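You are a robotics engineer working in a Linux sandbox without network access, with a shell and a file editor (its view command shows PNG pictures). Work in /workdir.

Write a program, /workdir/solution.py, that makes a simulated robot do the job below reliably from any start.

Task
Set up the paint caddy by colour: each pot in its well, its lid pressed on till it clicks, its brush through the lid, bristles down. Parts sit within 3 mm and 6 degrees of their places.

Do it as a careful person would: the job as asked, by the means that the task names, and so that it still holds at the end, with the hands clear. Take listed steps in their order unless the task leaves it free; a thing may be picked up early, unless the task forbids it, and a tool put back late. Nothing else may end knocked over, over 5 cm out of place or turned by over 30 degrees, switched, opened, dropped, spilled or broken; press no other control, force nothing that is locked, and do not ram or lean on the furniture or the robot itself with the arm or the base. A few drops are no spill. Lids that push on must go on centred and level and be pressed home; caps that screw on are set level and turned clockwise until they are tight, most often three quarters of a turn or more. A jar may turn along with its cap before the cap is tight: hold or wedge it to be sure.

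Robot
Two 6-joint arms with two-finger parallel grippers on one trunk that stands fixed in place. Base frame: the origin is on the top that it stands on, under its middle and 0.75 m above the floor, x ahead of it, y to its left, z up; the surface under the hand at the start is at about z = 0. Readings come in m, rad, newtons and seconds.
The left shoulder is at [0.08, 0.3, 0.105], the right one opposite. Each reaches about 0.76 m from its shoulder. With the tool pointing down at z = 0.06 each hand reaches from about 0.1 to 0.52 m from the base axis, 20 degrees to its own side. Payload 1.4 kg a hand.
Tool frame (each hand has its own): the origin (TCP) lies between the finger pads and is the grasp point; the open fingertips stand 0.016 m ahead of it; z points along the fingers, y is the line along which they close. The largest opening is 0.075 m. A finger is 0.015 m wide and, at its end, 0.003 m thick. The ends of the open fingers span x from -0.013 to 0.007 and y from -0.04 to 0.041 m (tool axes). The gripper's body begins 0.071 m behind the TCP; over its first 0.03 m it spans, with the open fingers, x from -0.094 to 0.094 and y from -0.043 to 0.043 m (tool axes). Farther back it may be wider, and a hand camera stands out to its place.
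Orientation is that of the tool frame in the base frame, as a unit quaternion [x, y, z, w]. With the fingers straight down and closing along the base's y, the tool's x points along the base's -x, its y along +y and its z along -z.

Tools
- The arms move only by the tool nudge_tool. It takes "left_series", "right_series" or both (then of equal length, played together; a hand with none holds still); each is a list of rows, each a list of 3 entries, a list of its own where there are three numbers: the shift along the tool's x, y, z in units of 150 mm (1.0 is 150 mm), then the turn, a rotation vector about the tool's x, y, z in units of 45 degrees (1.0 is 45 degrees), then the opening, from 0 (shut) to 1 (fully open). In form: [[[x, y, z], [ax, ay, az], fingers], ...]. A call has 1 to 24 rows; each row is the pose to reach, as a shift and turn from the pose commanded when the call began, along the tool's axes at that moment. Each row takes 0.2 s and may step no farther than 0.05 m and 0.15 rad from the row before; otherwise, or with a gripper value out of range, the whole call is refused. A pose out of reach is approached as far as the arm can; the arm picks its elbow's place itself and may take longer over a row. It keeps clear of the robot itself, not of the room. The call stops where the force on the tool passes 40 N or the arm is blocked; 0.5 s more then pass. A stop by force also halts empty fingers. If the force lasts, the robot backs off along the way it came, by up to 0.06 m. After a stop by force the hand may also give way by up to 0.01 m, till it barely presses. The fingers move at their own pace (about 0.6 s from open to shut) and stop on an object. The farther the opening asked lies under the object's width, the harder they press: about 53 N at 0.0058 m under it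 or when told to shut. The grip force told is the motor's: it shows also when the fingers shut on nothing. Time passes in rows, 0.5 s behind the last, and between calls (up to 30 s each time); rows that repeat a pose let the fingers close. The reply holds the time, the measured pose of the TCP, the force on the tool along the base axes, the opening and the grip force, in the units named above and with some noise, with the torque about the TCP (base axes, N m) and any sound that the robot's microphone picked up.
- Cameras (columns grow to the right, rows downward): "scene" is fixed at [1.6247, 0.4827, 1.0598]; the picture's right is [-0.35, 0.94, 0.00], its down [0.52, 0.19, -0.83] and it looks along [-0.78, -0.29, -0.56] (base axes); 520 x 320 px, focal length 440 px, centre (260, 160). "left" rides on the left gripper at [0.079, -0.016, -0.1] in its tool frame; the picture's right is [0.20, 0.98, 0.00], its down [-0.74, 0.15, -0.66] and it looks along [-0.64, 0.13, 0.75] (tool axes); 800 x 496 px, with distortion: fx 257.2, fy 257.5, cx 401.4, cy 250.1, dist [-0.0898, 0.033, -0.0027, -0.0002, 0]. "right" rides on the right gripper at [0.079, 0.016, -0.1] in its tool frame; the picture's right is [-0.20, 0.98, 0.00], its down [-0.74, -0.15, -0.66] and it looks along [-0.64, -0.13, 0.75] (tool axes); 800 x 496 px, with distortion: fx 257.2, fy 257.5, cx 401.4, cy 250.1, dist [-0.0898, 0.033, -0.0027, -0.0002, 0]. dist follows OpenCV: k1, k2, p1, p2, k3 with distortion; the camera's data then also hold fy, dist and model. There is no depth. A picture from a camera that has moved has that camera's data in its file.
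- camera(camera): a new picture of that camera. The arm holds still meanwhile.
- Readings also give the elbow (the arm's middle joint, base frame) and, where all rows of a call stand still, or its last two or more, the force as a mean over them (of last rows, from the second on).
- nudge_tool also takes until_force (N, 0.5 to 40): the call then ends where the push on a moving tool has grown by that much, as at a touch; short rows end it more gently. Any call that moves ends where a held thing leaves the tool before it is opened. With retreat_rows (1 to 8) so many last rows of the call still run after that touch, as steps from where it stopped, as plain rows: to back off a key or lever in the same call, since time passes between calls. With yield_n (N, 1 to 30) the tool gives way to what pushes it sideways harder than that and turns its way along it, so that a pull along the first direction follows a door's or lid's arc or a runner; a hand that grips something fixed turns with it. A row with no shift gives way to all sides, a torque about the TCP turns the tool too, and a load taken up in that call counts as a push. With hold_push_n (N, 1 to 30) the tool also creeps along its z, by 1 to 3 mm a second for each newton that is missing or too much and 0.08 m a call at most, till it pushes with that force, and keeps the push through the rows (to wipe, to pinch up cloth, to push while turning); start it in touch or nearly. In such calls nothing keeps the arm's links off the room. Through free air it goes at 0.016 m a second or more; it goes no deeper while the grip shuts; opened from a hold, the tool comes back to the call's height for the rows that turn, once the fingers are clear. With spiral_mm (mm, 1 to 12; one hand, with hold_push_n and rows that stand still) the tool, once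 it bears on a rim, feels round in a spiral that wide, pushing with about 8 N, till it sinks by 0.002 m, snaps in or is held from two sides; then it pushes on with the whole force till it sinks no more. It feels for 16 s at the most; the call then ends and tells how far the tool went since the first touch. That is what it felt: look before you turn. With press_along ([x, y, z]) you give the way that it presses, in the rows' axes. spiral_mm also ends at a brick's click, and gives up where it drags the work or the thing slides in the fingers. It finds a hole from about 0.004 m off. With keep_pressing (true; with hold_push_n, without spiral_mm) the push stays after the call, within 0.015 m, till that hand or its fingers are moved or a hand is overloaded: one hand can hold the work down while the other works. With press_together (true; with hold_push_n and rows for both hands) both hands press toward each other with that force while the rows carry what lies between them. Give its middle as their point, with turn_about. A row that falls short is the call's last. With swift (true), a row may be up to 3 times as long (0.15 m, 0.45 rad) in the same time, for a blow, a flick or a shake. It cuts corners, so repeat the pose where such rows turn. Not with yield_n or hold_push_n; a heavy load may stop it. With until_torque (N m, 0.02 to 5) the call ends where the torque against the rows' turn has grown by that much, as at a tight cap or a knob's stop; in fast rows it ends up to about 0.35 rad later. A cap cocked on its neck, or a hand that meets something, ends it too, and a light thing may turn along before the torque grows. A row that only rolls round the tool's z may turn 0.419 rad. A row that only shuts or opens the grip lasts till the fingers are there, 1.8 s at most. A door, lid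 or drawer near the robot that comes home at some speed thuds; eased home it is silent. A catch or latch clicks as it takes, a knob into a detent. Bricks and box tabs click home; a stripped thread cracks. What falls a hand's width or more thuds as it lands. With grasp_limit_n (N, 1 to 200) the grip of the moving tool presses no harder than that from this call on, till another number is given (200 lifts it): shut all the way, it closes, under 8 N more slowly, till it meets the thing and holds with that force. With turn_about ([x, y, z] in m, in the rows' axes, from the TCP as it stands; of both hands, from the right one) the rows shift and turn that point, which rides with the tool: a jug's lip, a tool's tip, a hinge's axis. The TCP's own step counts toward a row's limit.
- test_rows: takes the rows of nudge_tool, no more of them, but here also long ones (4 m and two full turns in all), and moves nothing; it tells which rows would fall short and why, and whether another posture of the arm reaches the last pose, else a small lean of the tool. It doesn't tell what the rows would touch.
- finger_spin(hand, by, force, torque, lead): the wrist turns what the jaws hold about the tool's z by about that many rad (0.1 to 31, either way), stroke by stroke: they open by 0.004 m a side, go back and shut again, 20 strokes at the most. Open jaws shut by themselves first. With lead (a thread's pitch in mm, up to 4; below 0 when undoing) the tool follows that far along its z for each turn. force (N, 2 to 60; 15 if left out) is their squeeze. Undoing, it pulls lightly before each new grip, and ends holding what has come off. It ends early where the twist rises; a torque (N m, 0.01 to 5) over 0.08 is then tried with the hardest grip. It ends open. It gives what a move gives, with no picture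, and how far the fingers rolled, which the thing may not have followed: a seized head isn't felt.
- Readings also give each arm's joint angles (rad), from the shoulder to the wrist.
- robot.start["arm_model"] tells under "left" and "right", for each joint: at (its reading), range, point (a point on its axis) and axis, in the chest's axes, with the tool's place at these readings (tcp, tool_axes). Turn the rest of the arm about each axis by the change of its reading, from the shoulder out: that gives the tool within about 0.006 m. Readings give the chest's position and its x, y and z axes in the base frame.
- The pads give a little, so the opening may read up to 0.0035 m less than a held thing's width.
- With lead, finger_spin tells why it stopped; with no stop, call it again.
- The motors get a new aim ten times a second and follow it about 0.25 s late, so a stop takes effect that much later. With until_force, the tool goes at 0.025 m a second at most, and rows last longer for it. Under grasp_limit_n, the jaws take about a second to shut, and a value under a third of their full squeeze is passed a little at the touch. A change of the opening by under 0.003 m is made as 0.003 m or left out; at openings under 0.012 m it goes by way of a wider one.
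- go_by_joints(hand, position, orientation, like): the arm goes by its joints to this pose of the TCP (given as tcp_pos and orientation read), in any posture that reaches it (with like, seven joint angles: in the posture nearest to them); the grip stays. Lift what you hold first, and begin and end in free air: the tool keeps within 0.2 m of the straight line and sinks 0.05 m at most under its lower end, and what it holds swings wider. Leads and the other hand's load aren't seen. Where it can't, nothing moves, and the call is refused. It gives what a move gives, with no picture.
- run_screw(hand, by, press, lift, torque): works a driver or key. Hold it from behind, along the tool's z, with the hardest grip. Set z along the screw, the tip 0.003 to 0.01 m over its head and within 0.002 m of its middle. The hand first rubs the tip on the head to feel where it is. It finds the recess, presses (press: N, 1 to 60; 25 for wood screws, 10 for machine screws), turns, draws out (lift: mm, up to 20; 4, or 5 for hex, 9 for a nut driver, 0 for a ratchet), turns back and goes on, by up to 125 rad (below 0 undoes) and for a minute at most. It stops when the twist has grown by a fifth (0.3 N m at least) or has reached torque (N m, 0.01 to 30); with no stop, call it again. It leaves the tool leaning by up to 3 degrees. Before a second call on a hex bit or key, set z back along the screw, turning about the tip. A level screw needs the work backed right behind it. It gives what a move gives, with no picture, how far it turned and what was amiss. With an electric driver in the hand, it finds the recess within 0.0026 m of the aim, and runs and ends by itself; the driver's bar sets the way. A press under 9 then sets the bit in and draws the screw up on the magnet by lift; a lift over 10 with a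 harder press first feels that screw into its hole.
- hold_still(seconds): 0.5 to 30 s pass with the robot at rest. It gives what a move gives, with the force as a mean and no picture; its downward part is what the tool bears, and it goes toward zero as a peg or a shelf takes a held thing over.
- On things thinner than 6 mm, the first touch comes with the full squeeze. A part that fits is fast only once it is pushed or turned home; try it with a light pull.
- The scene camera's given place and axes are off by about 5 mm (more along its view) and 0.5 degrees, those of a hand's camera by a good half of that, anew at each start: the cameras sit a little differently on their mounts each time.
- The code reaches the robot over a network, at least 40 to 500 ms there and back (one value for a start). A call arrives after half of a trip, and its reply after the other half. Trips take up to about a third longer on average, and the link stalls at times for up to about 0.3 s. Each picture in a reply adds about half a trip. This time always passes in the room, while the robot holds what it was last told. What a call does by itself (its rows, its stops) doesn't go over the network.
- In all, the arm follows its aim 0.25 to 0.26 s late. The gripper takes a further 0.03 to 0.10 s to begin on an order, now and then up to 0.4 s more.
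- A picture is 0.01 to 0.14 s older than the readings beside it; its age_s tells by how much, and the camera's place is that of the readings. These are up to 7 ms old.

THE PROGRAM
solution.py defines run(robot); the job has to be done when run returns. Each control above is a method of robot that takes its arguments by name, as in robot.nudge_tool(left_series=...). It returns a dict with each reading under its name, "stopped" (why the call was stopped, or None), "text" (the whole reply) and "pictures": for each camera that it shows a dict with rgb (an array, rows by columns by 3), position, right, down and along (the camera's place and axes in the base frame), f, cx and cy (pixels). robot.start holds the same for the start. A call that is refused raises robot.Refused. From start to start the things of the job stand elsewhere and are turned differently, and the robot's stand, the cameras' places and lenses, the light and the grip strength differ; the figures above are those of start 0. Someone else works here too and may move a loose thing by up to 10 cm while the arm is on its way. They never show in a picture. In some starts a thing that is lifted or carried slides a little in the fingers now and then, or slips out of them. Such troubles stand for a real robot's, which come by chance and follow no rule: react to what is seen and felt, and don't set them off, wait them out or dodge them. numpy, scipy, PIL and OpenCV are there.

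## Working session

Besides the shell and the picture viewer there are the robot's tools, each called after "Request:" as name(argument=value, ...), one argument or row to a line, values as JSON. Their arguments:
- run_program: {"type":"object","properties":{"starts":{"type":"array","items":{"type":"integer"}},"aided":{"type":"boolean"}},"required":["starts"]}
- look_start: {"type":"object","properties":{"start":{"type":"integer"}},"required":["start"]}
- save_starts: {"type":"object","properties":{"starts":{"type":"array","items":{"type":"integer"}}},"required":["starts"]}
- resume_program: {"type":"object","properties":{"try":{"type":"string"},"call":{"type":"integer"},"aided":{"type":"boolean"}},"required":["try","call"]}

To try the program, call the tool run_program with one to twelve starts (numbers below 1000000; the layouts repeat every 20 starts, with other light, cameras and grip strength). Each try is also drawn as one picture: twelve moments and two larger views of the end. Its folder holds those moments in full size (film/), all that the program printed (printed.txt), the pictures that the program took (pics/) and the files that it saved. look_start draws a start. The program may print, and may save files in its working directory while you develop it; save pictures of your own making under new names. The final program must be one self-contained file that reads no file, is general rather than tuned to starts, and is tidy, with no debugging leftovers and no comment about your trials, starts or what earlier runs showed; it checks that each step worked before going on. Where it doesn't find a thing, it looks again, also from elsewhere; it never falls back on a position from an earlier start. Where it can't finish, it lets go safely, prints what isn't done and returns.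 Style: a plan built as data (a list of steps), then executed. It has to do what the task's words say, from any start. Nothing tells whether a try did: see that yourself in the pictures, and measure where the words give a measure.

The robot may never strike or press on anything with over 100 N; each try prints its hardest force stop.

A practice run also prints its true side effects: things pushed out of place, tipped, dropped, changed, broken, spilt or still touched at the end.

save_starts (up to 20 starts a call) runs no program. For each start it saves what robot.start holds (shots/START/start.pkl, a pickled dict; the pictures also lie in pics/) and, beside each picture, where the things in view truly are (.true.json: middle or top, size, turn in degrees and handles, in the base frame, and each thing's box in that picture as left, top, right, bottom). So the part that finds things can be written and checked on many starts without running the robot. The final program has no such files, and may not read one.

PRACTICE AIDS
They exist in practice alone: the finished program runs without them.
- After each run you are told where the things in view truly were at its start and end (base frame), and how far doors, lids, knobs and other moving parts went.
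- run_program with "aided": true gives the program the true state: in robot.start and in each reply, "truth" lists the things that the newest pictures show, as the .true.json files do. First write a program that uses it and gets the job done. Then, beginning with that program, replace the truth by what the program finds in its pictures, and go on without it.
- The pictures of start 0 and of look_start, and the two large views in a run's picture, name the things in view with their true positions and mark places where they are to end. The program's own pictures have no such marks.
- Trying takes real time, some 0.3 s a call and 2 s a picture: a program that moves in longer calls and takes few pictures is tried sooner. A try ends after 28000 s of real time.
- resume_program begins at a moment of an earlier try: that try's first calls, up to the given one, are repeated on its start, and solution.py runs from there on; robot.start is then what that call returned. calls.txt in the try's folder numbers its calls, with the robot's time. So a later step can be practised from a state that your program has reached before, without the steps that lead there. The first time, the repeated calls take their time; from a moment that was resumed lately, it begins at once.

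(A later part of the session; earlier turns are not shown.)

View /workdir/m_scene1.png

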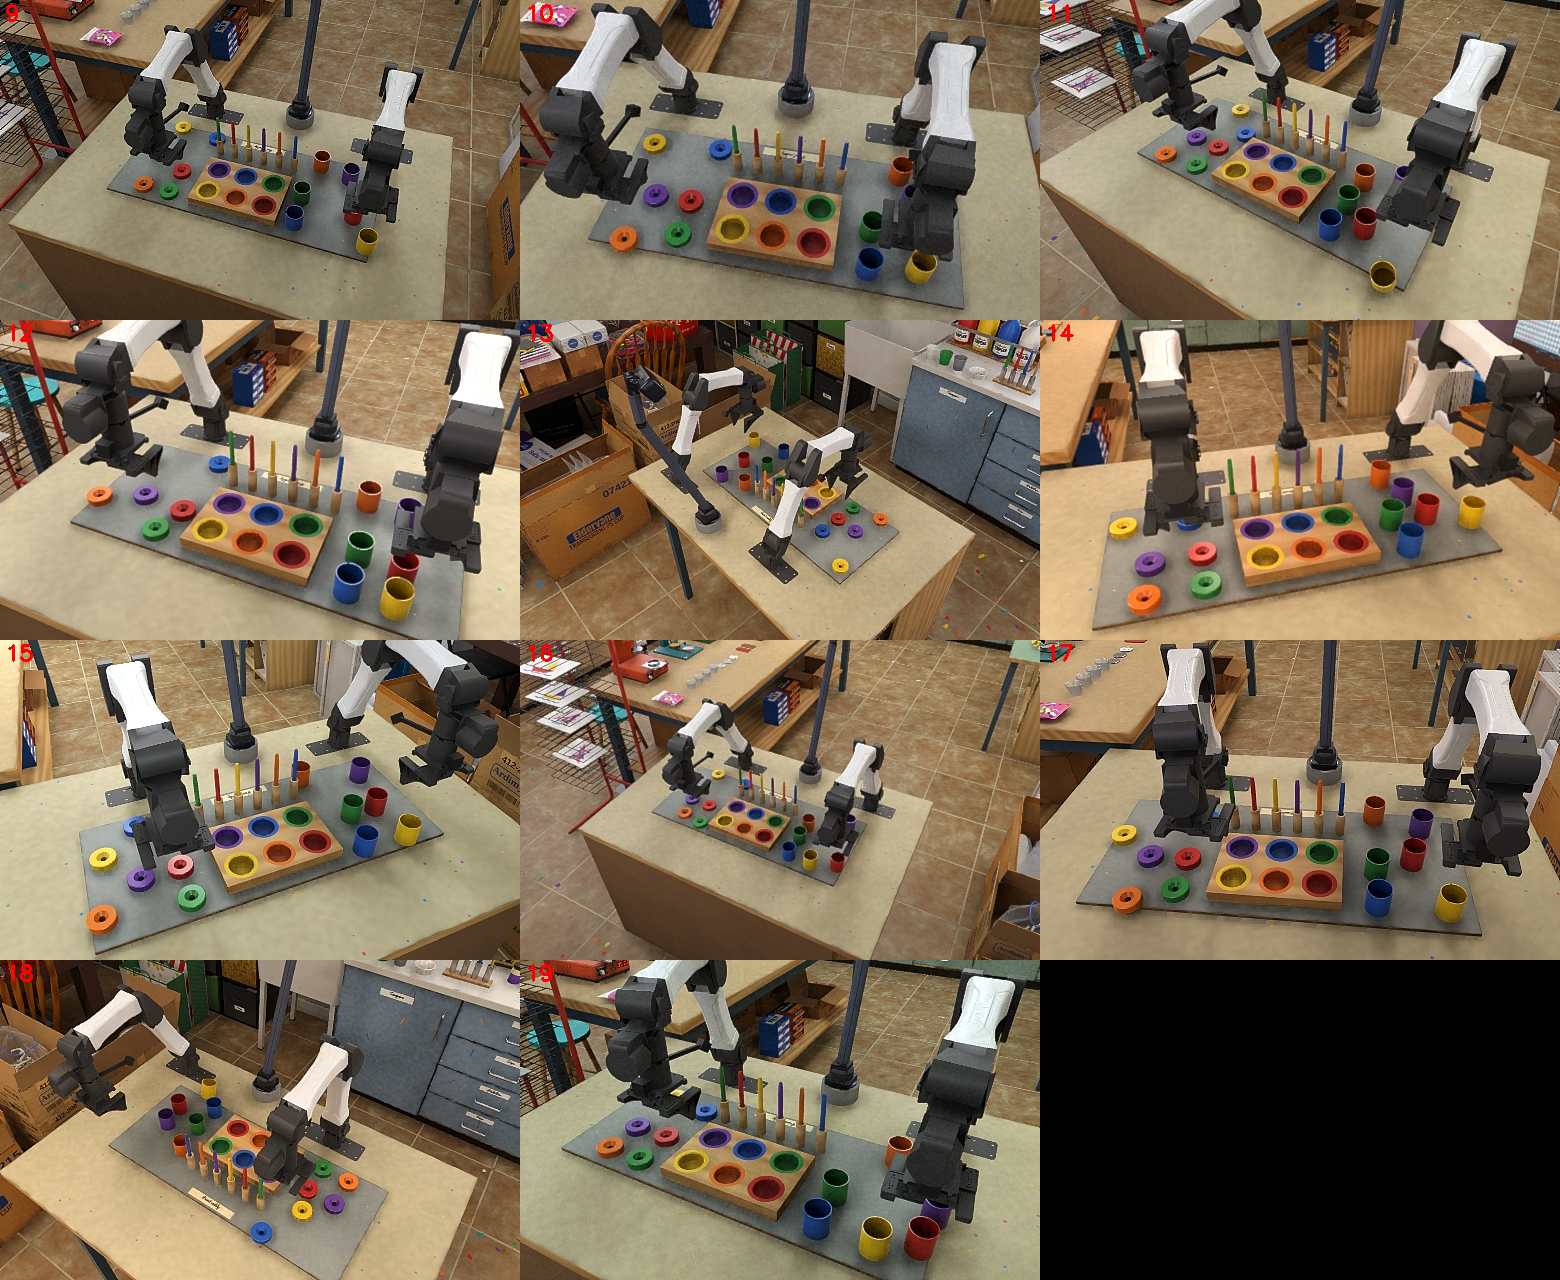

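View /workdir/z7.png

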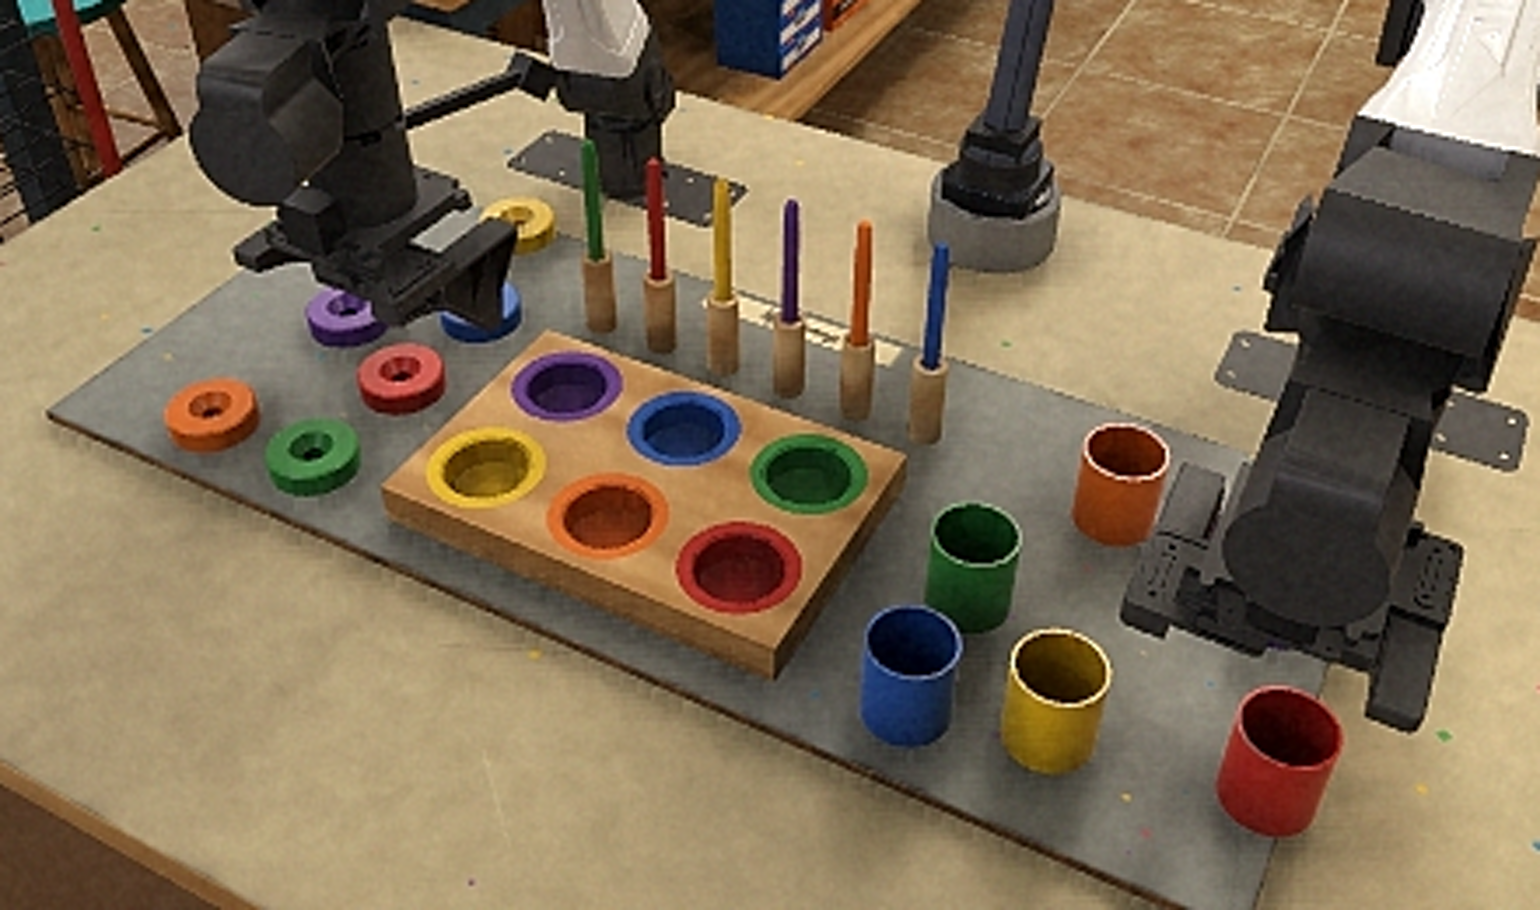

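Request:
look_start(
  start=7,
)

```text
time: 0.0
left_tcp_pos: [0.398, 0.2944, 0.1171]
left_orientation: [-0.001, 1.0, -0.006, -0.004]
left_ft_force: [-0.5, 1.3, -0.8]
left_torque: [0.03, 0.0, 0.0]
left_finger_gap: 0.075
left_grasp_force: 0.0
left_joint angles: [0.009, 0.438, 0.0, 1.321, 1.389, 1.559, 0.01]
left_elbow: [0.1919, 0.299, 0.3441]
right_tcp_pos: [0.3877, -0.2201, 0.1226]
right_orientation: [-0.003, 1.0, 0.004, -0.012]
right_ft_force: [-0.1, 1.0, -1.1]
right_torque: [0.01, -0.01, -0.01]
right_finger_gap: 0.075
right_grasp_force: 0.1
right_joint angles: [0.206, 0.447, 0.0, 1.292, 1.426, 1.557, 0.201]
right_elbow: [0.1911, -0.2729, 0.3429]
chest position: [0.0, 0.0001, 0.1052]
chest axes: [[1.0, 0.0, 0.0], [0.0, 1.0, 0.0], [0.0, 0.0, 1.0]]
pictures: runs/002_start7/pics/000_scene.png, runs/002_start7/pics/000_right.png, runs/002_start7/pics/000_left.png
```

```bash
cd /workdir; python3 - <<'E'
import json
for s in range(20):
    d={}
    for c in ['scene','left','right']:
        for t in json.load(open(f'/workdir/shots/{s}/pics/000_{c}.true.json'))['things']:
            if t['tilt']>0 or set(t)-{'name','centre','size','yaw','tilt','foot_top_z','box'}: print(s,c,t)
E
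cat shots/0/pics/000_right.true.json
```

```text
1 scene {'name': 'funnel lid', 'centre': [0.512, -0.436, 0.016], 'size': [0.057, 0.057, 0.016], 'yaw': -91.0, 'tilt': 15, 'foot_top_z': [0.0, 0.031], 'box': [388, 184, 409, 199]}
1 left {'name': 'funnel lid', 'centre': [0.512, -0.436, 0.016], 'size': [0.057, 0.057, 0.016], 'yaw': -91.0, 'tilt': 15, 'foot_top_z': [0.0, 0.031]}
1 right {'name': 'funnel lid', 'centre': [0.512, -0.436, 0.016], 'size': [0.057, 0.057, 0.016], 'yaw': -91.0, 'tilt': 15, 'foot_top_z': [0.0, 0.031], 'box': [227, 264, 279, 296]}
3 scene {'name': 'stubby brush', 'centre': [0.247, -0.201, 0.084], 'size': [0.011, 0.011, 0.15], 'yaw': 3.0, 'tilt': 2, 'foot_top_z': [0.009, 0.159], 'box': [276, 177, 282, 211]}
3 left {'name': 'stubby brush', 'centre': [0.247, -0.201, 0.084], 'size': [0.011, 0.011, 0.15], 'yaw': 3.0, 'tilt': 2, 'foot_top_z': [0.009, 0.159]}
3 right {'name': 'stubby brush', 'centre': [0.247, -0.201, 0.084], 'size': [0.011, 0.011, 0.15], 'yaw': 3.0, 'tilt': 2, 'foot_top_z': [0.009, 0.159]}
5 scene {'name': 'stubby brush', 'centre': [0.249, -0.251, 0.084], 'size': [0.011, 0.011, 0.15], 'yaw': -14.0, 'tilt': 1, 'foot_top_z': [0.009, 0.159], 'box': [236, 148, 239, 167]}
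5 scene {'name': 'stubby brush', 'centre': [0.249, -0.3, 0.084], 'size': [0.011, 0.011, 0.15], 'yaw': -2.0, 'tilt': 1, 'foot_top_z': [0.009, 0.159], 'box': [224, 148, 227, 164]}
5 left {'name': 'stubby brush', 'centre': [0.249, -0.251, 0.084], 'size': [0.011, 0.011, 0.15], 'yaw': -14.0, 'tilt': 1, 'foot_top_z': [0.009, 0.159]}
5 left {'name': 'stubby brush', 'centre': [0.249, -0.3, 0.084], 'size': [0.011, 0.011, 0.15], 'yaw': -2.0, 'tilt': 1, 'foot_top_z': [0.009, 0.159]}
5 right {'name': 'stubby brush', 'centre': [0.249, -0.251, 0.084], 'size': [0.011, 0.011, 0.15], 'yaw': -14.0, 'tilt': 1, 'foot_top_z': [0.009, 0.159]}
5 right {'name': 'stubby brush', 'centre': [0.249, -0.3, 0.084], 'size': [0.011, 0.011, 0.15], 'yaw': -2.0, 'tilt': 1, 'foot_top_z': [0.009, 0.159]}
6 scene {'name': 'non-spill pot', 'centre': [0.517, 0.226, 0.034], 'size': [0.05, 0.05, 0.056], 'yaw': -153.0, 'tilt': 20, 'foot_top_z': [-0.003, 0.072], 'box': [400, 206, 434, 239]}
6 left {'name': 'non-spill pot', 'centre': [0.517, 0.226, 0.034], 'size': [0.05, 0.05, 0.056], 'yaw': -153.0, 'tilt': 20, 'foot_top_z': [-0.003, 0.072], 'box': [311, 229, 340, 295]}
6 right {'name': 'non-spill pot', 'centre': [0.517, 0.226, 0.034], 'size': [0.05, 0.05, 0.056], 'yaw': -153.0, 'tilt': 20, 'foot_top_z': [-0.003, 0.072], 'box': [954, 131, 1159, 249]}
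11 scene {'name': 'non-spill pot', 'centre': [0.516, 0.281, 0.035], 'size': [0.05, 0.05, 0.056], 'yaw': -178.0, 'tilt': 22, 'foot_top_z': [-0.001, 0.071], 'box': [330, 261, 356, 293]}
11 left {'name': 'non-spill pot', 'centre': [0.516, 0.281, 0.035], 'size': [0.05, 0.05, 0.056], 'yaw': -178.0, 'tilt': 22, 'foot_top_z': [-0.001, 0.071], 'box': [330, 242, 388, 312]}
11 right {'name': 'non-spill pot', 'centre': [0.516, 0.281, 0.035], 'size': [0.05, 0.05, 0.056], 'yaw': -178.0, 'tilt': 22, 'foot_top_z': [-0.001, 0.071]}
13 scene {'name': 'stubby brush', 'centre': [0.248, -0.051, 0.084], 'size': [0.011, 0.011, 0.15], 'yaw': 3.0, 'tilt': 1, 'foot_top_z': [0.009, 0.159], 'box': [244, 151, 247, 169]}
13 left {'name': 'stubby brush', 'centre': [0.248, -0.051, 0.084], 'size': [0.011, 0.011, 0.15], 'yaw': 3.0, 'tilt': 1, 'foot_top_z': [0.009, 0.159]}
13 right {'name': 'stubby brush', 'centre': [0.248, -0.051, 0.084], 'size': [0.011, 0.011, 0.15], 'yaw': 3.0, 'tilt': 1, 'foot_top_z': [0.009, 0.159]}
18 scene {'name': 'non-spill pot', 'centre': [0.125, -0.157, 0.033], 'size': [0.05, 0.05, 0.056], 'yaw': -134.0, 'tilt': 14, 'foot_top_z': [-0.003, 0.069], 'box': [201, 119, 216, 140]}
18 left {'name': 'non-spill pot', 'centre': [0.125, -0.157, 0.033], 'size': [0.05, 0.05, 0.056], 'yaw': -134.0, 'tilt': 14, 'foot_top_z': [-0.003, 0.069]}
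18 right {'name': 'non-spill pot', 'centre': [0.125, -0.157, 0.033], 'size': [0.05, 0.05, 0.056], 'yaw': -134.0, 'tilt': 14, 'foot_top_z': [-0.003, 0.069]}
{"time_s": 0.0, "things": [{"name": "non-spill pot", "centre": [0.386, 0.325, 0.037], "size": [0.05, 0.05, 0.056], "yaw": -76.0, "tilt": 0, "foot_top_z": [0.009, 0.065]}, {"name": "stubby brush", "centre": [0.25, -0.1, 0.084], "size": [0.011, 0.011, 0.15], "yaw": 0.0, "tilt": 0, "foot_top_z": [0.009, 0.159]}, {"name": "non-spill pot", "centre": [0.199, 0.204, 0.037], "size": [0.05, 0.05, 0.056], "yaw": -172.0, "tilt": 0, "foot_top_z": [0.009, 0.065]}, {"name": "stubby brush", "centre": [0.25, 0.05, 0.084], "size": [0.011, 0.011, 0.15], "yaw": 0.0, "tilt": 0, "foot_top_z": [0.009, 0.159]}, {"name": "non-spill pot", "centre": [0.483, 0.292, 0.037], "size": [0.05, 0.05, 0.056], "yaw": -147.0, "tilt": 0, "foot_top_z": [0.009, 0.065]}, {"name": "stubby brush", "centre": [0.25, -0.05, 0.084], "size": [0.011, 0.011, 0.15], "yaw": 0.0, "tilt": 0, "foot_top_z": [0.009, 0.159]}, {"name": "non-spill pot", "centre": [0.357, 0.168, 0.037], "size": [0.05, 0.05, 0.056], "yaw": 119.0, "tilt": 0, "foot_top_z": [0.009, 0.065]}, {"name": "stubby brush", "centre": [0.25, -0.15, 0.084], "size": [0.011, 0.011, 0.15], "yaw": 0.0, "tilt": 0, "foot_top_z": [0.009, 0.159]}, {"name": "non-spill pot", "centre": [0.481, 0.172, 0.037], "size": [0.05, 0.05, 0.056], "yaw": 15.0, "tilt": 0, "foot_top_z": [0.009, 0.065], "box": [998, 153, 1154, 224]}, {"name": "stubby brush", "centre": [0.25, 0.1, 0.084], "size": [0.011, 0.011, 0.15], "yaw": 0.0, "tilt": 0, "foot_top_z": [0.009, 0.159]}, {"name": "non-spill pot", "centre": [0.309, 0.364, 0.037], "size": [0.05, 0.05, 0.056], "yaw": 2.0, "tilt": 0, "foot_top_z": [0.009, 0.065]}, {"name": "stubby brush",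 "centre": [0.25, 0.0, 0.084], "size": [0.011, 0.011, 0.15], "yaw": 0.0, "tilt": 0, "foot_top_z": [0.009, 0.159]}, {"name": "funnel lid", "centre": [0.373, -0.23, 0.017], "size": [0.057, 0.057, 0.016], "yaw": 0.0, "tilt": 0, "foot_top_z": [0.009, 0.026], "box": [445, 76, 527, 162]}, {"name": "funnel lid", "centre": [0.466, -0.361, 0.017], "size": [0.057, 0.057, 0.016], "yaw": 45.0, "tilt": 0, "foot_top_z": [0.009, 0.026], "box": [317, 207, 376, 262]}, {"name": "funnel lid", "centre": [0.208, -0.299, 0.017], "size": [0.057, 0.057, 0.016], "yaw": 116.0, "tilt": 0, "foot_top_z": [0.009, 0.026]}, {"name": "funnel lid", "centre": [0.461, -0.23, 0.017], "size": [0.057, 0.057, 0.016], "yaw": 0.0, "tilt": 0, "foot_top_z": [0.009, 0.026], "box": [448, 189, 512, 248]}]}
```

View /workdir/runs/002_start7/pics/000_scene.png

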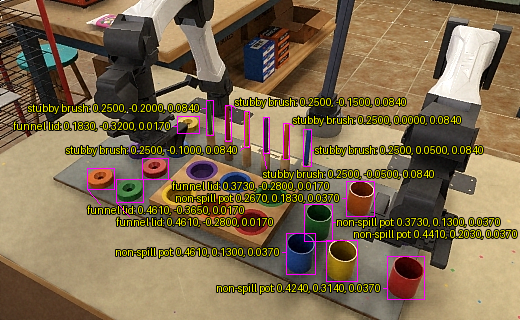

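View /workdir/runs/002_start7/pics/000_right.png

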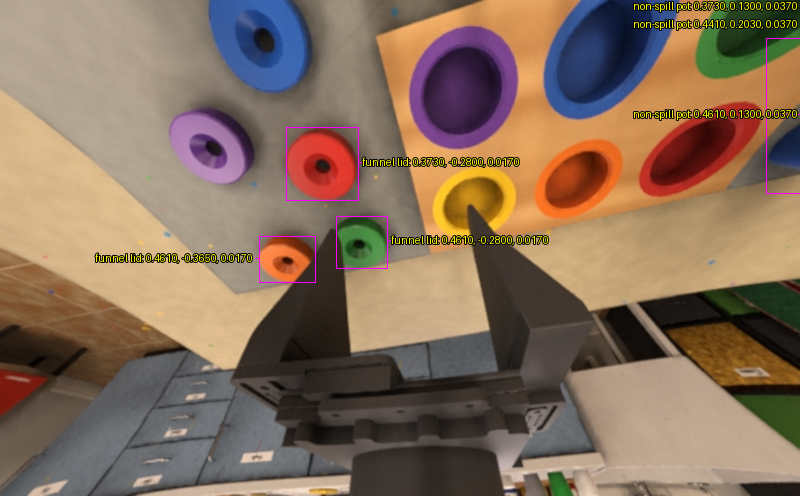

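```bash
mkdir -p /workdir/dev; cd /workdir/dev; cat > kin.py <<'E'
import numpy as np, pickle
from scipy.spatial.transform import Rotation as Rot
def rot(v): return Rot.from_rotvec(v).as_matrix()
class Chain:
    J=[0,1,3,4,5,6]
    def __init__(s,m,chest=np.array([0,0,0.105])):
        s.at=np.array(m['at'])[s.J]; s.rng=np.array(m['range'])[s.J]
        s.pt=np.array(m['point'])[s.J]+chest; s.ax=np.array(m['axis'])[s.J]
        s.ax/=np.linalg.norm(s.ax,axis=1)[:,None]
        s.tcp=np.array(m['tcp'])+chest
        s.R=Rot.from_matrix(np.array(m['tool_axes']).T).as_matrix()
    def fk(s,q,full=False):
        R=np.eye(3); t=np.zeros(3); P=[];A=[]
        for i in range(6):
            P.append(R@s.pt[i]+t); A.append(R@s.ax[i])
            Ri=rot(s.ax[i]*(q[i]-s.at[i]))
            t=t+R@(s.pt[i]-Ri@s.pt[i]); R=R@Ri
        if full: return R@s.tcp+t,R@s.R,np.array(P),np.array(A)
        return R@s.tcp+t,R@s.R
    def ik(s,p,R,q=None):
        q=s.at.copy() if q is None else q.copy()
        for it in range(60):
            pp,RR,P,A=s.fk(q,True)
            e=np.r_[p-pp,0.2*Rot.from_matrix(R@RR.T).as_rotvec()]
            if np.linalg.norm(e)<1e-5: break
            J=np.vstack([np.cross(A,pp-P).T,0.2*A.T])
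            d=J.T@np.linalg.solve(J@J.T+1e-5*np.eye(6),e)
            d*=min(1,0.4/np.abs(d).max())
            q=np.clip(q+d,s.rng[:,0],s.rng[:,1])
        return q,np.linalg.norm(e)
DOWN=np.diag([-1.,1,-1])
def ori(yaw,tilt,side=0):
    return rot([0,0,yaw])@rot([0,-tilt,0])@rot([side,0,0])@DOWN
if __name__=='__main__':
    st=pickle.load(open('../shots/0/start.pkl','rb'))
    c=Chain(st['arm_model']['left'])
    print(c.fk(c.at), Rot.from_quat(st['left_orientation']).as_matrix())
    for z in [0.02,0.06,0.1,0.15,0.22]:
      for yaw in [0,45,90,-90]:
        out=[]
        for tilt in [-15,0,10,20,30,45,60]:
            ok=[];q=None
            for r in np.arange(0.1,0.8,0.01):
                qq,e=c.ik(np.array([0.06+r,0.3,z]),ori(np.radians(yaw),np.radians(tilt)),q)
                if e<1e-3: ok.append(r);q=qq
            out.append(f'{tilt}:{min(ok):.2f}-{max(ok):.2f}' if ok else f'{tilt}:none')
        print(z,yaw,out)
E
python3 kin.py
```

```text
(array([0.399 , 0.2944, 0.1194]), array([[-0.99998777, -0.00207493, -0.00448879],
       [-0.00202497,  0.99993629, -0.01110502],
       [ 0.00451155, -0.01109579, -0.99992826]])) [[-0.99998    -0.00202993 -0.00598979]
 [-0.00196993  0.999948   -0.01000565]
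 [ 0.00600979 -0.00999365 -0.999932  ]]
0.02 0 ['-15:0.10-0.38', '0:0.10-0.46', '10:0.10-0.51', '20:0.10-0.55', '30:0.10-0.59', '45:0.13-0.66', '60:0.25-0.71']
0.02 45 ['-15:0.10-0.41', '0:0.10-0.47', '10:0.10-0.51', '20:0.10-0.54', '30:0.10-0.57', '45:0.10-0.61', '60:0.14-0.66']
0.02 90 ['-15:0.10-0.50', '0:0.10-0.50', '10:0.10-0.50', '20:0.10-0.50', '30:0.10-0.50', '45:0.23-0.48', '60:none']
0.02 -90 ['-15:0.10-0.50', '0:0.10-0.50', '10:0.10-0.50', '20:0.10-0.50', '30:0.10-0.50', '45:0.23-0.48', '60:none']
0.06 0 ['-15:0.10-0.35', '0:0.10-0.44', '10:0.10-0.49', '20:0.10-0.53', '30:0.10-0.58', '45:0.10-0.65', '60:0.18-0.71']
0.06 45 ['-15:0.10-0.38', '0:0.10-0.45', '10:0.10-0.49', '20:0.10-0.52', '30:0.10-0.55', '45:0.10-0.60', '60:0.14-0.65']
0.06 90 ['-15:0.10-0.48', '0:0.10-0.48', '10:0.10-0.48', '20:0.10-0.48', '30:0.10-0.47', '45:0.23-0.45', '60:none']
0.06 -90 ['-15:0.10-0.48', '0:0.10-0.48', '10:0.10-0.48', '20:0.10-0.48', '30:0.10-0.47', '45:0.23-0.45', '60:none']
0.1 0 ['-15:0.10-0.29', '0:0.10-0.41', '10:0.10-0.47', '20:0.10-0.52', '30:0.10-0.56', '45:0.10-0.63', '60:0.15-0.70']
0.1 45 ['-15:0.10-0.34', '0:0.10-0.42', '10:0.10-0.46', '20:0.10-0.50', '30:0.10-0.54', '45:0.12-0.59', '60:0.15-0.64']
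0.1 90 ['-15:0.10-0.45', '0:0.10-0.45', '10:0.10-0.45', '20:0.10-0.44', '30:0.13-0.43', '45:0.23-0.39', '60:none']
0.1 -90 ['-15:0.10-0.45', '0:0.10-0.45', '10:0.10-0.45', '20:0.10-0.44', '30:0.13-0.43', '45:0.23-0.39', '60:none']
0.15 0 ['-15:none', '0:0.10-0.34', '10:0.10-0.43', '20:0.10-0.49', '30:0.10-0.54', '45:0.10-0.61', '60:0.11-0.68']
0.15 45 ['-15:none', '0:0.11-0.35', '10:0.10-0.42', '20:0.10-0.47', '30:0.11-0.51', '45:0.14-0.56', '60:0.17-0.62']
0.15 90 ['-15:0.15-0.38', '0:0.14-0.38', '10:0.15-0.38', '20:0.18-0.37', '30:0.22-0.34', '45:none', '60:none']
0.15 -90 ['-15:0.15-0.38', '0:0.14-0.38', '10:0.15-0.38', '20:0.18-0.37', '30:0.22-0.34', '45:none', '60:none']
0.22 0 ['-15:none', '0:none', '10:none', '20:0.14-0.41', '30:0.10-0.48', '45:0.10-0.56', '60:0.10-0.64']
0.22 45 ['-15:none', '0:none', '10:none', '20:0.19-0.36', '30:0.17-0.44', '45:0.17-0.51', '60:0.19-0.58']
0.22 90 ['-15:none', '0:none', '10:none', '20:none', '30:none', '45:none', '60:none']
0.22 -90 ['-15:none', '0:none', '10:none', '20:none', '30:none', '45:none', '60:none']
```

```bash
cd /workdir; cat > solution.py <<'E'
import numpy as np, pickle, time, os
from scipy.spatial.transform import Rotation as Rot
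def rot(v): return Rot.from_rotvec(v).as_matrix()
DOWN=np.diag([-1.,1,-1])
def ori(yaw,tilt,side=0):
    yaw,tilt,side=np.radians([yaw,tilt,side])
    return rot([0,0,yaw])@rot([0,-tilt,0])@rot([side,0,0])@DOWN
LOG=[]
def run(robot):
    print(os.getcwd(), [m for m in dir(robot) if not m.startswith('_')])
    last={'r':robot.start}
    cmd={h:(np.array(robot.start[h+'_tcp_pos']),Rot.from_quat(robot.start[h+'_orientation']).as_matrix()) for h in ('left','right')}
    def note(tag,r):
        last['r']=r
        LOG.append((tag,r))
    def move(h,p,R,g=1.0,step=0.035):
        p0,R0=cmd[h]; p=np.array(p)
        d=R0.T@(p-p0); w=Rot.from_matrix(R0.T@R).as_rotvec()
        n=int(max(1,np.ceil(np.linalg.norm(d)/step),np.ceil(np.linalg.norm(w)/0.12)))
        rows=[[list(d*k/n/0.15),list(w*k/n/(np.pi/4)),g] for k in range(1,n+1)]
        t=time.time()
        r=robot.nudge_tool(**{h+'_series':rows})
        cmd[h]=(p,R)
        e=np.array(r[h+'_tcp_pos'])-p; ew=np.degrees(Rot.from_matrix(Rot.from_quat(r[h+'_orientation']).as_matrix()@R.T).as_rotvec())
        print(h,p,'err',np.round(e*1000,1),np.round(ew,1),r[h+'_ft_force'],r['stopped'],list(r['pictures']),'t',r['time'],round(time.time()-t,2))
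        note(('move',h,p,R),r)
        return r
    def cam(c):
        t=time.time(); r=robot.camera(camera=c); print('cam',c,list(r['pictures']),r.get('time'),round(time.time()-t,2)); note(('cam',c),r); return r
    r=move('left',[0.38,0.29,0.22],ori(0,10)); print(r['text']); print(list(r))
    r=cam('left'); print(r['text']); print(list(r))
    move('right',[0.38,-0.25,0.22],ori(0,10))
    cam('right')
    for p,R in [([0.36,0.15,0.24],ori(-30,20)),([0.38,0.02,0.23],ori(-45,25)),([0.42,0.0,0.18],ori(-60,20)),([0.42,0.0,0.14],ori(-80,15)),([0.42,-0.02,0.10],ori(-80,15)),([0.40,0.1,0.2],ori(-45,20)),([0.40,0.2,0.16],ori(0,0)),([0.40,0.2,0.16],ori(-60,0)),([0.40,0.2,0.16],ori(40,0)),([0.35,0.3,0.22],ori(0,10))]:
        move('left',p,R); cam('left')
    cam('scene')
    for p,R in [([0.38,-0.12,0.23],ori(30,20)),([0.42,-0.08,0.18],ori(60,20)),([0.42,-0.08,0.12],ori(80,10)),([0.42,-0.15,0.12],ori(80,0)),([0.42,-0.25,0.12],ori(0,0)),([0.42,-0.28,0.07],ori(0,0))]:
        move('right',p,R); cam('right')
    cam('scene')
    pickle.dump((robot.start,LOG),open('log.pkl','wb'))
E
```

```text
(no output)
```

Request:
run_program(
  starts=[7],
  aided=true,
)

```text
start 7: the program ran to its end; ended at 38 s after 38 calls; force stops 0; side effects: none; picture: runs/003_start7/film.png
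truly, at the start (base frame, m): non-spill pot middle [0.424, 0.314, 0.037], turned -75.0 degrees; stubby brush middle [0.25, -0.15, 0.084], turned 0.0 degrees; non-spill pot middle [0.267, 0.183, 0.037], turned 23.0 degrees; stubby brush middle [0.25, 0.0, 0.084], turned 0.0 degrees; non-spill pot middle [0.441, 0.203, 0.037], turned 14.0 degrees; stubby brush middle [0.25, -0.1, 0.084], turned 0.0 degrees; non-spill pot middle [0.373, 0.13, 0.037], turned 0.0 degrees; stubby brush middle [0.25, -0.2, 0.084], turned 0.0 degrees; non-spill pot middle [0.461, 0.13, 0.037], turned 0.0 degrees; stubby brush middle [0.25, 0.05, 0.084], turned 0.0 degrees; non-spill pot middle [0.301, 0.289, 0.037], turned -70.0 degrees; stubby brush middle [0.25, -0.05, 0.084], turned 0.0 degrees; funnel lid middle [0.373, -0.28, 0.017], turned 0.0 degrees; funnel lid middle [0.461, -0.365, 0.017], turned 0.0 degrees; funnel lid middle [0.183, -0.32, 0.017], turned -161.0 degrees; funnel lid middle [0.461, -0.28, 0.017], turned 0.0 degrees
truly, at the end (base frame, m): non-spill pot middle [0.424, 0.314, 0.037], turned -75.0 degrees; stubby brush middle [0.25, -0.15, 0.084], turned 0.0 degrees; non-spill pot middle [0.267, 0.183, 0.037], turned 23.0 degrees; stubby brush middle [0.25, 0.0, 0.084], turned 0.0 degrees; non-spill pot middle [0.441, 0.203, 0.037], turned 14.0 degrees; stubby brush middle [0.25, -0.1, 0.084], turned 0.0 degrees; non-spill pot middle [0.373, 0.13, 0.037], turned 0.0 degrees; stubby brush middle [0.25, -0.2, 0.084], turned 0.0 degrees; non-spill pot middle [0.461, 0.13, 0.037], turned 0.0 degrees; stubby brush middle [0.25, 0.05, 0.084], turned 0.0 degrees; non-spill pot middle [0.301, 0.289, 0.037], turned -70.0 degrees; stubby brush middle [0.25, -0.05,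 0.084], turned 0.0 degrees; funnel lid middle [0.373, -0.28, 0.017], turned 0.0 degrees; funnel lid middle [0.461, -0.365, 0.017], turned 0.0 degrees; funnel lid middle [0.183, -0.32, 0.017], turned -161.0 degrees; funnel lid middle [0.461, -0.28, 0.017], turned 0.0 degrees
orce', 'right_joint angles', 'right_elbow', "left joints allow a turn about the tool's z of", 'chest position', 'chest axes', 'truth', 'pictures']
cam left ['left'] None 3.01
taken
['stopped', 'text', 'taken', 'truth', 'pictures']
right [ 0.38 -0.25  0.22] err [  4.1  11.7 -34. ] [0.7 3.6 0.1] [-0.2, 0.4, -1.0] None [] t 3.0 1.44
cam right ['right'] None 2.03
left [0.36 0.15 0.24] err [  2.1   2.7 -23.1] [0.7 2.7 0.8] [0.0, 0.5, -0.5] None [] t 5.2 2.18
cam left ['left'] None 2.77
left [0.38 0.02 0.23] err [  0.7   2.6 -17.3] [-0.   1.1  0.9] [-3.3, 3.7, -4.0] None [] t 7.2 1.99
cam left ['left'] None 2.43
left [0.42 0.   0.18] err [  6.6  -7.1 -12.7] [-1.5 -0.7  0.3] [-2.2, 0.6, -0.1] None [] t 8.9 1.6
cam left ['left'] None 2.19
left [0.42 0.   0.14] err [  5.9  -3.8 -14.5] [-1.2 -0.4  0.5] [-2.2, 1.4, -0.6] None [] t 10.6 1.5
cam left ['left'] None 2.83
left [ 0.42 -0.02  0.1 ] err [  0.5   3.8 -24.5] [ 0.6  1.9 -0.1] [4.5, -2.4, 0.6] None [] t 12.1 1.35
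cam left ['left'] None 1.93
left [0.4 0.1 0.2] err [  4.   -3.1 -23.5] [-0.4  2.  -0.7] [3.2, -2.7, 3.2] None [] t 14.3 2.28
cam left ['left'] None 2.07
left [0.4  0.2  0.16] err [ -0.1  -4.1 -17.2] [-0.9  0.5 -0.5] [-4.1, 0.2, -2.4] None [] t 17.0 2.53
cam left ['left'] None 2.29
left [0.4  0.2  0.16] err [  0.1  -4.  -17.2] [-0.6  0.9 59.5] [-2.7, 0.1, -1.3] None [] t 18.3 1.32
cam left ['left'] None 1.96
left [0.4  0.2  0.16] err [ -0.9  -1.1 -21.8] [ 0.6  1.9 59.6] [1.5, -1.5, 1.2] None [] t 22.4 3.89
cam left ['left'] None 4.13
left [0.35 0.3  0.22] err [-12.5 -97.7 -46.9] [-3.7  4.5 76.9] [2.0, 0.5, 1.9] None [] t 24.3 1.8
cam left ['left'] None 2.9
cam scene ['scene'] None 1.17
right [ 0.38 -0.12  0.23] err [ -0.1   2.3 -27.9] [-0.2  3.  -0.7] [-3.4, -1.3, -1.7] None [] t 26.7 2.03
cam right ['right'] None 2.37
right [ 0.42 -0.08  0.18] err [ -3.    0.5 -30.3] [-0.3  3.2 -0.8] [-3.8, -2.1, -3.2] None [] t 28.8 2.45
cam right ['right'] None 2.77
right [ 0.42 -0.08  0.12] err [ -3.7   9.  -24.5] [ 1.4  2.1 -0.6] [-0.3, -0.5, 1.2] None [] t 30.7 1.96
cam right ['right'] None 3.01
right [ 0.42 -0.15  0.12] err [ -5.7  12.6 -39.2] [ 0.8  3.2 -0.2] [3.6, 2.3, 0.3] None [] t 32.2 1.49
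cam right ['right'] None 2.36
right [ 0.42 -0.25  0.12] err [ -3.7  10.3 -36.5] [0.6 4.  0.7] [3.6, 0.7, 0.5] None [] t 35.7 3.63
cam right ['right'] None 2.33
right [ 0.42 -0.28  0.07] err [ -5.1  11.6 -31.3] [ 0.7  3.4 -0.2] [1.8, -0.1, 0.7] None [] t 37.2 1.53
cam right ['right'] None 1.95
cam scene ['scene'] None 1.06
```

```bash
cd /workdir/runs/003_start7; ls . pics film; head -c 3500 printed.txt; cat calls.txt | head -40
```

```text
.:
calls.txt
film
film.png
log.pkl
pics
printed.txt
solution.py

film:
00_0s.png
01_5s.png
02_11s.png
03_11s.png
04_17s.png
05_22s.png
06_25s.png
07_31s.png
08_36s.png
09_36s.png
10_38s.png
11_38s.png

pics:
000_left.json
000_left.png
000_right.json
000_right.png
000_scene.json
000_scene.png
002_left.json
002_left.png
004_right.json
004_right.png
007_left.json
007_left.png
009_left.json
009_left.png
011_left.json
011_left.png
014_left.json
014_left.png
016_left.json
016_left.png
018_left.json
018_left.png
021_left.json
021_left.png
023_left.json
023_left.png
026_left.json
026_left.png
028_left.json
028_left.png
029_scene.json
029_scene.png
031_right.json
031_right.png
033_right.json
033_right.png
036_right.json
036_right.png
038_right.json
038_right.png
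040_right.json
040_right.png
043_right.json
043_right.png
044_scene.json
044_scene.png
/workdir/runs/003_start7 ['Refused', 'start']
left [0.38 0.29 0.22] err [  3.1   0.9 -25.3] [-0.5  2.5 -0.4] [0.1, 0.2, -2.2] None [] t 1.3 1.59
time: 1.3
left_tcp_pos: [0.3831, 0.2909, 0.1947]
left_orientation: [0.003, 0.998, -0.005, 0.065]
left_ft_force: [0.1, 0.2, -2.2]
left_torque: [-0.02, -0.08, 0.02]
left_finger_gap: 0.075
left_grasp_force: 0.0
left_joint angles: [0.023, 0.297, 0.0, 1.187, 1.529, 1.564, 0.017]
left_elbow: [0.157, 0.298, 0.358]
left hand out of reach, approached as far as the arm can: row 3 (row 3: joint 4 at its end (1 is at the shoulder); short by 0.018 m and 0.035 rad)
right_tcp_pos: [0.3878, -0.2202, 0.1225]
right_orientation: [-0.003, 1.0, 0.004, -0.012]
right_ft_force: [0.3, 0.5, -0.3]
right_torque: [-0.01, -0.01, 0.02]
right_finger_gap: 0.075
right_grasp_force: 0.0
right_joint angles: [0.206, 0.447, 0.0, 1.292, 1.426, 1.557, 0.201]
right_elbow: [0.1911, -0.2729, 0.3429]
left joints allow a turn about the tool's z of: [2.094, -2.094]
chest position: [0.0, 0.0001, 0.1052]
chest axes: [[1.0, 0.0, 0.0], [0.0, 1.0, 0.0], [0.0, 0.0, 1.0]]
['stopped', 'text', 'time', 'left_tcp_pos', 'left_orientation', 'left_ft_force', 'left_torque', 'left_finger_gap', 'left_grasp_force', 'left_joint angles', 'left_elbow', 'left hand out of reach, approached as far as the arm can', 'right_tcp_pos', 'right_orientation', 'right_ft_force', 'right_torque', 'right_finger_gap', 'right_grasp_force', 'right_joint angles', 'right_elbow', "left joints allow a turn about the tool's z of", 'chest position', 'chest axes', 'truth', 'pictures']
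cam left ['left'] None 3.01
taken
['stopped', 'text', 'taken', 'truth', 'pictures']
right [ 0.38 -0.25  0.22] err [  4.1  11.7 -34. ] [0.7 3.6 0.1] [-0.2, 0.4, -1.0] None [] t 3.0 1.44
cam right ['right'] None 2.03
left [0.36 0.15 0.24] err [  2.1   2.7 -23.1] [0.7 2.7 0.8] [0.0, 0.5, -0.5] None [] t 5.2 2.18
cam left ['left'] None 2.77
left [0.38 0.02 0.23] err [  0.7   2.6 -17.3] [-0.   1.1  0.9] [-3.3, 3.7, -4.0] None [] t 7.2 1.99
cam left ['left'] None 2.43
left [0.42 0.   0.18] err [  6.6  -7.1 -12.7] [-1.5 -0.7  0.3] [-2.2, 0.6, -0.1] None [] t 8.9 1.6
cam left ['left'] None 2.19
left [0.42 0.   0.14] err [  5.9  -3.8 -14.5] [-1.2 -0.4  0.5] [-2.2, 1.4, -0.6] None [] t 10.6 1.5
cam left ['left'] None 2.83
left [ 0.42 -0.02  0.1 ] err [  0.5   3.8 -24.5] [ 0.6  1.9 -0.1] [4.5, -2.4, 0.6] None [] t 12.1 1.35
cam left ['left'] None 1.93
left [0.4 0.1 0.2] err [  4.   -3.1 -23.5] [-0.4  2.  -0.7] [3.2, -2.7, 3.2] None [] t 14.3 2.28
cam left ['left'] None 2.07
left [0.4  0.2  0.16] err [ -0.1  -4.1 -17.2] [-0.9  0.5 -0.5] [-4.1, 0.2, -2.4] None [] t 17.0 2.53
cam left ['left'] None 2.29
left [0.4  0.2  0.16] err [  0.1  -4.  -17.2] [-0.6  0.9 59.5] [-2.7, 0.1, -1.3] None [] t 18.3 1.32
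cam left ['left'] None 1.96
left [0.4  0.2  0.16] err [ -0.9  -1.1 -21.8] [ 0.6  1.9 59.6] [1.5, -1.5, 1.2] None [] t 22.4 3.89
cam left ['left'] None 4.13
left [0.35 0.3  0.22] err [-12.5 -97.7 -46.9] [-3.7  4.5 76.9] [2.0, 0.5, 1.9] None [] t 24.3 1.8
cam left ['left'] None 2.9
cam scene ['scene'] None 1.17
right [ 0.38 -0.12  0.23] err [ -0.1   2.3 -27.9] [-0.2  3.  -0.7] [-3.4, -1.3, -1.7] None [] t 26.7 2.03
cam right ['right'] None 2.37
right [ 0.42 -0.08  0.18] err [ -3.    0.5 -30.3] [-0.3  3.2 -0.8] [-3.8, -2.1, -3.2] None [] t 28.8 2.45
cam right ['right'] None 2.77
right [ 0.42 -0.08  0.12] err [ -3.7   9.  -24.5] [ 1.4  2.1 -0.6] [-0.3, -0.5, 1.2] None [] t 30.7 1.96
cam right ['right'] None 3.01
right [ 0.42 1 1.3 s nudge_tool
2 1.5 s camera
3 3.0 s nudge_tool
4 3.2 s camera
5 5.2 s nudge_tool
6 5.4 s camera
7 7.2 s nudge_tool
8 7.4 s camera
9 8.9 s nudge_tool
10 9.1 s camera
11 10.6 s nudge_tool
12 10.8 s camera
13 12.1 s nudge_tool
14 12.3 s camera
15 14.3 s nudge_tool
16 14.6 s camera
17 17.0 s nudge_tool
18 17.3 s camera
19 18.3 s nudge_tool
20 18.6 s camera
21 22.4 s nudge_tool
22 22.6 s camera
23 24.3 s nudge_tool
24 24.5 s camera
25 24.9 s camera
26 26.7 s nudge_tool
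27 27.0 s camera
28 28.8 s nudge_tool
29 29.1 s camera
30 30.7 s nudge_tool
31 30.9 s camera
32 32.2 s nudge_tool
33 32.4 s camera
34 35.7 s nudge_tool
35 35.9 s camera
36 37.2 s nudge_tool
37 37.4 s camera
38 37.7 s camera
```

View /workdir/runs/003_start7/film.png

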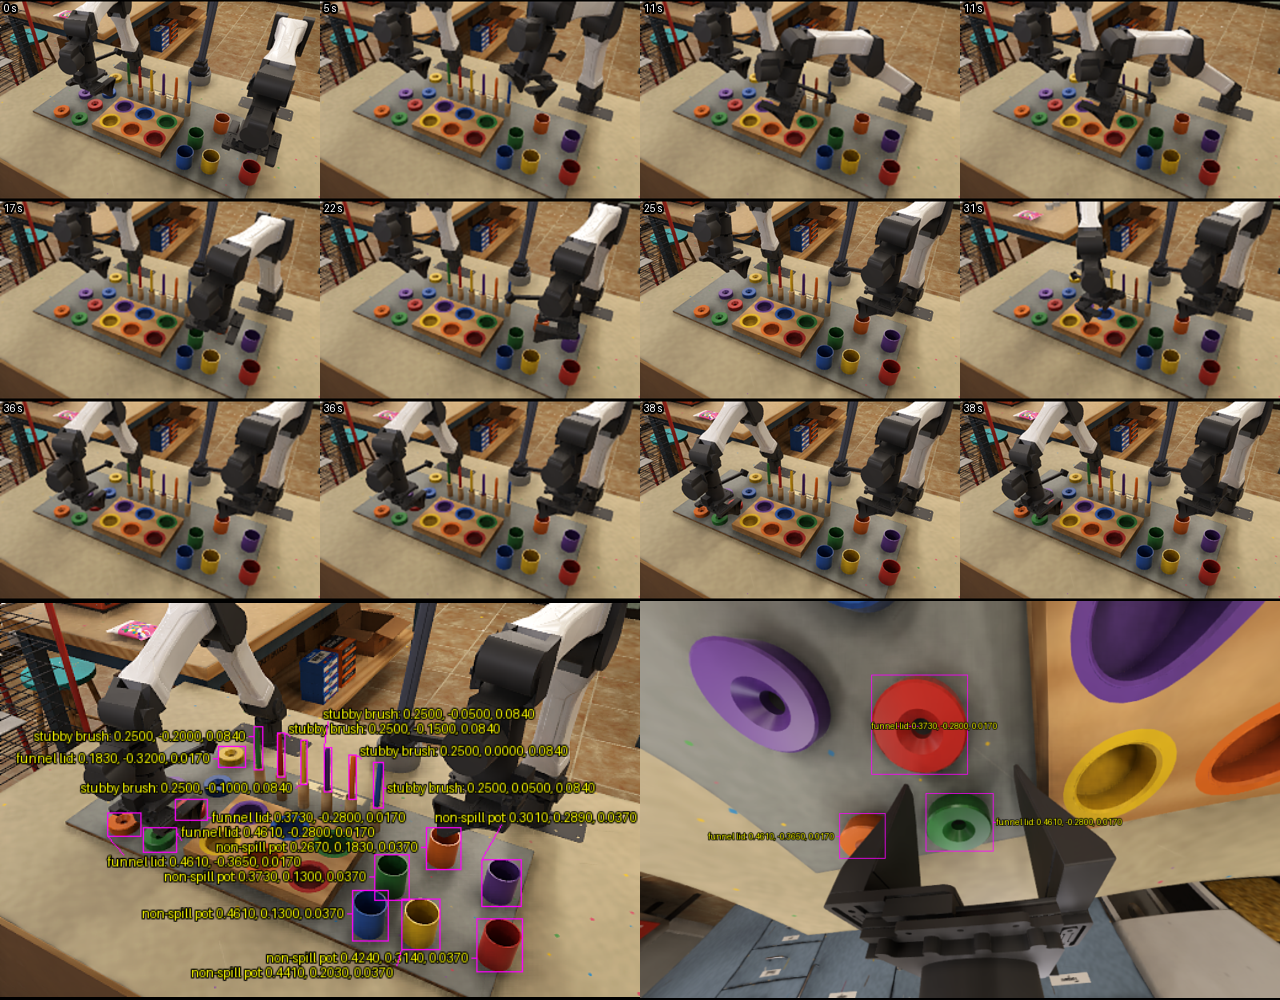

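```bash
cd /workdir/runs/003_start7; python3 - <<'E'
import cv2, numpy as np
ims=[cv2.imread(f'film/{n}.png') for n in ['01_5s','02_11s','05_22s','10_38s']]
print(ims[0].shape)
ims=[cv2.resize(i,None,fx=1.5,fy=1.5,interpolation=cv2.INTER_CUBIC) for i in ims]
cv2.imwrite('/workdir/v.png',np.vstack([np.hstack(ims[:2]),np.hstack(ims[2:])]))
ims=[cv2.imread(f'pics/{n}.png') for n in ['007_left','009_left','016_left','031_right','033_right','036_right']]
cv2.imwrite('/workdir/v2.png',np.vstack([np.hstack(ims[i*2:i*2+2]) for i in range(3)]))
E
```

```text
(400, 640, 3)
```

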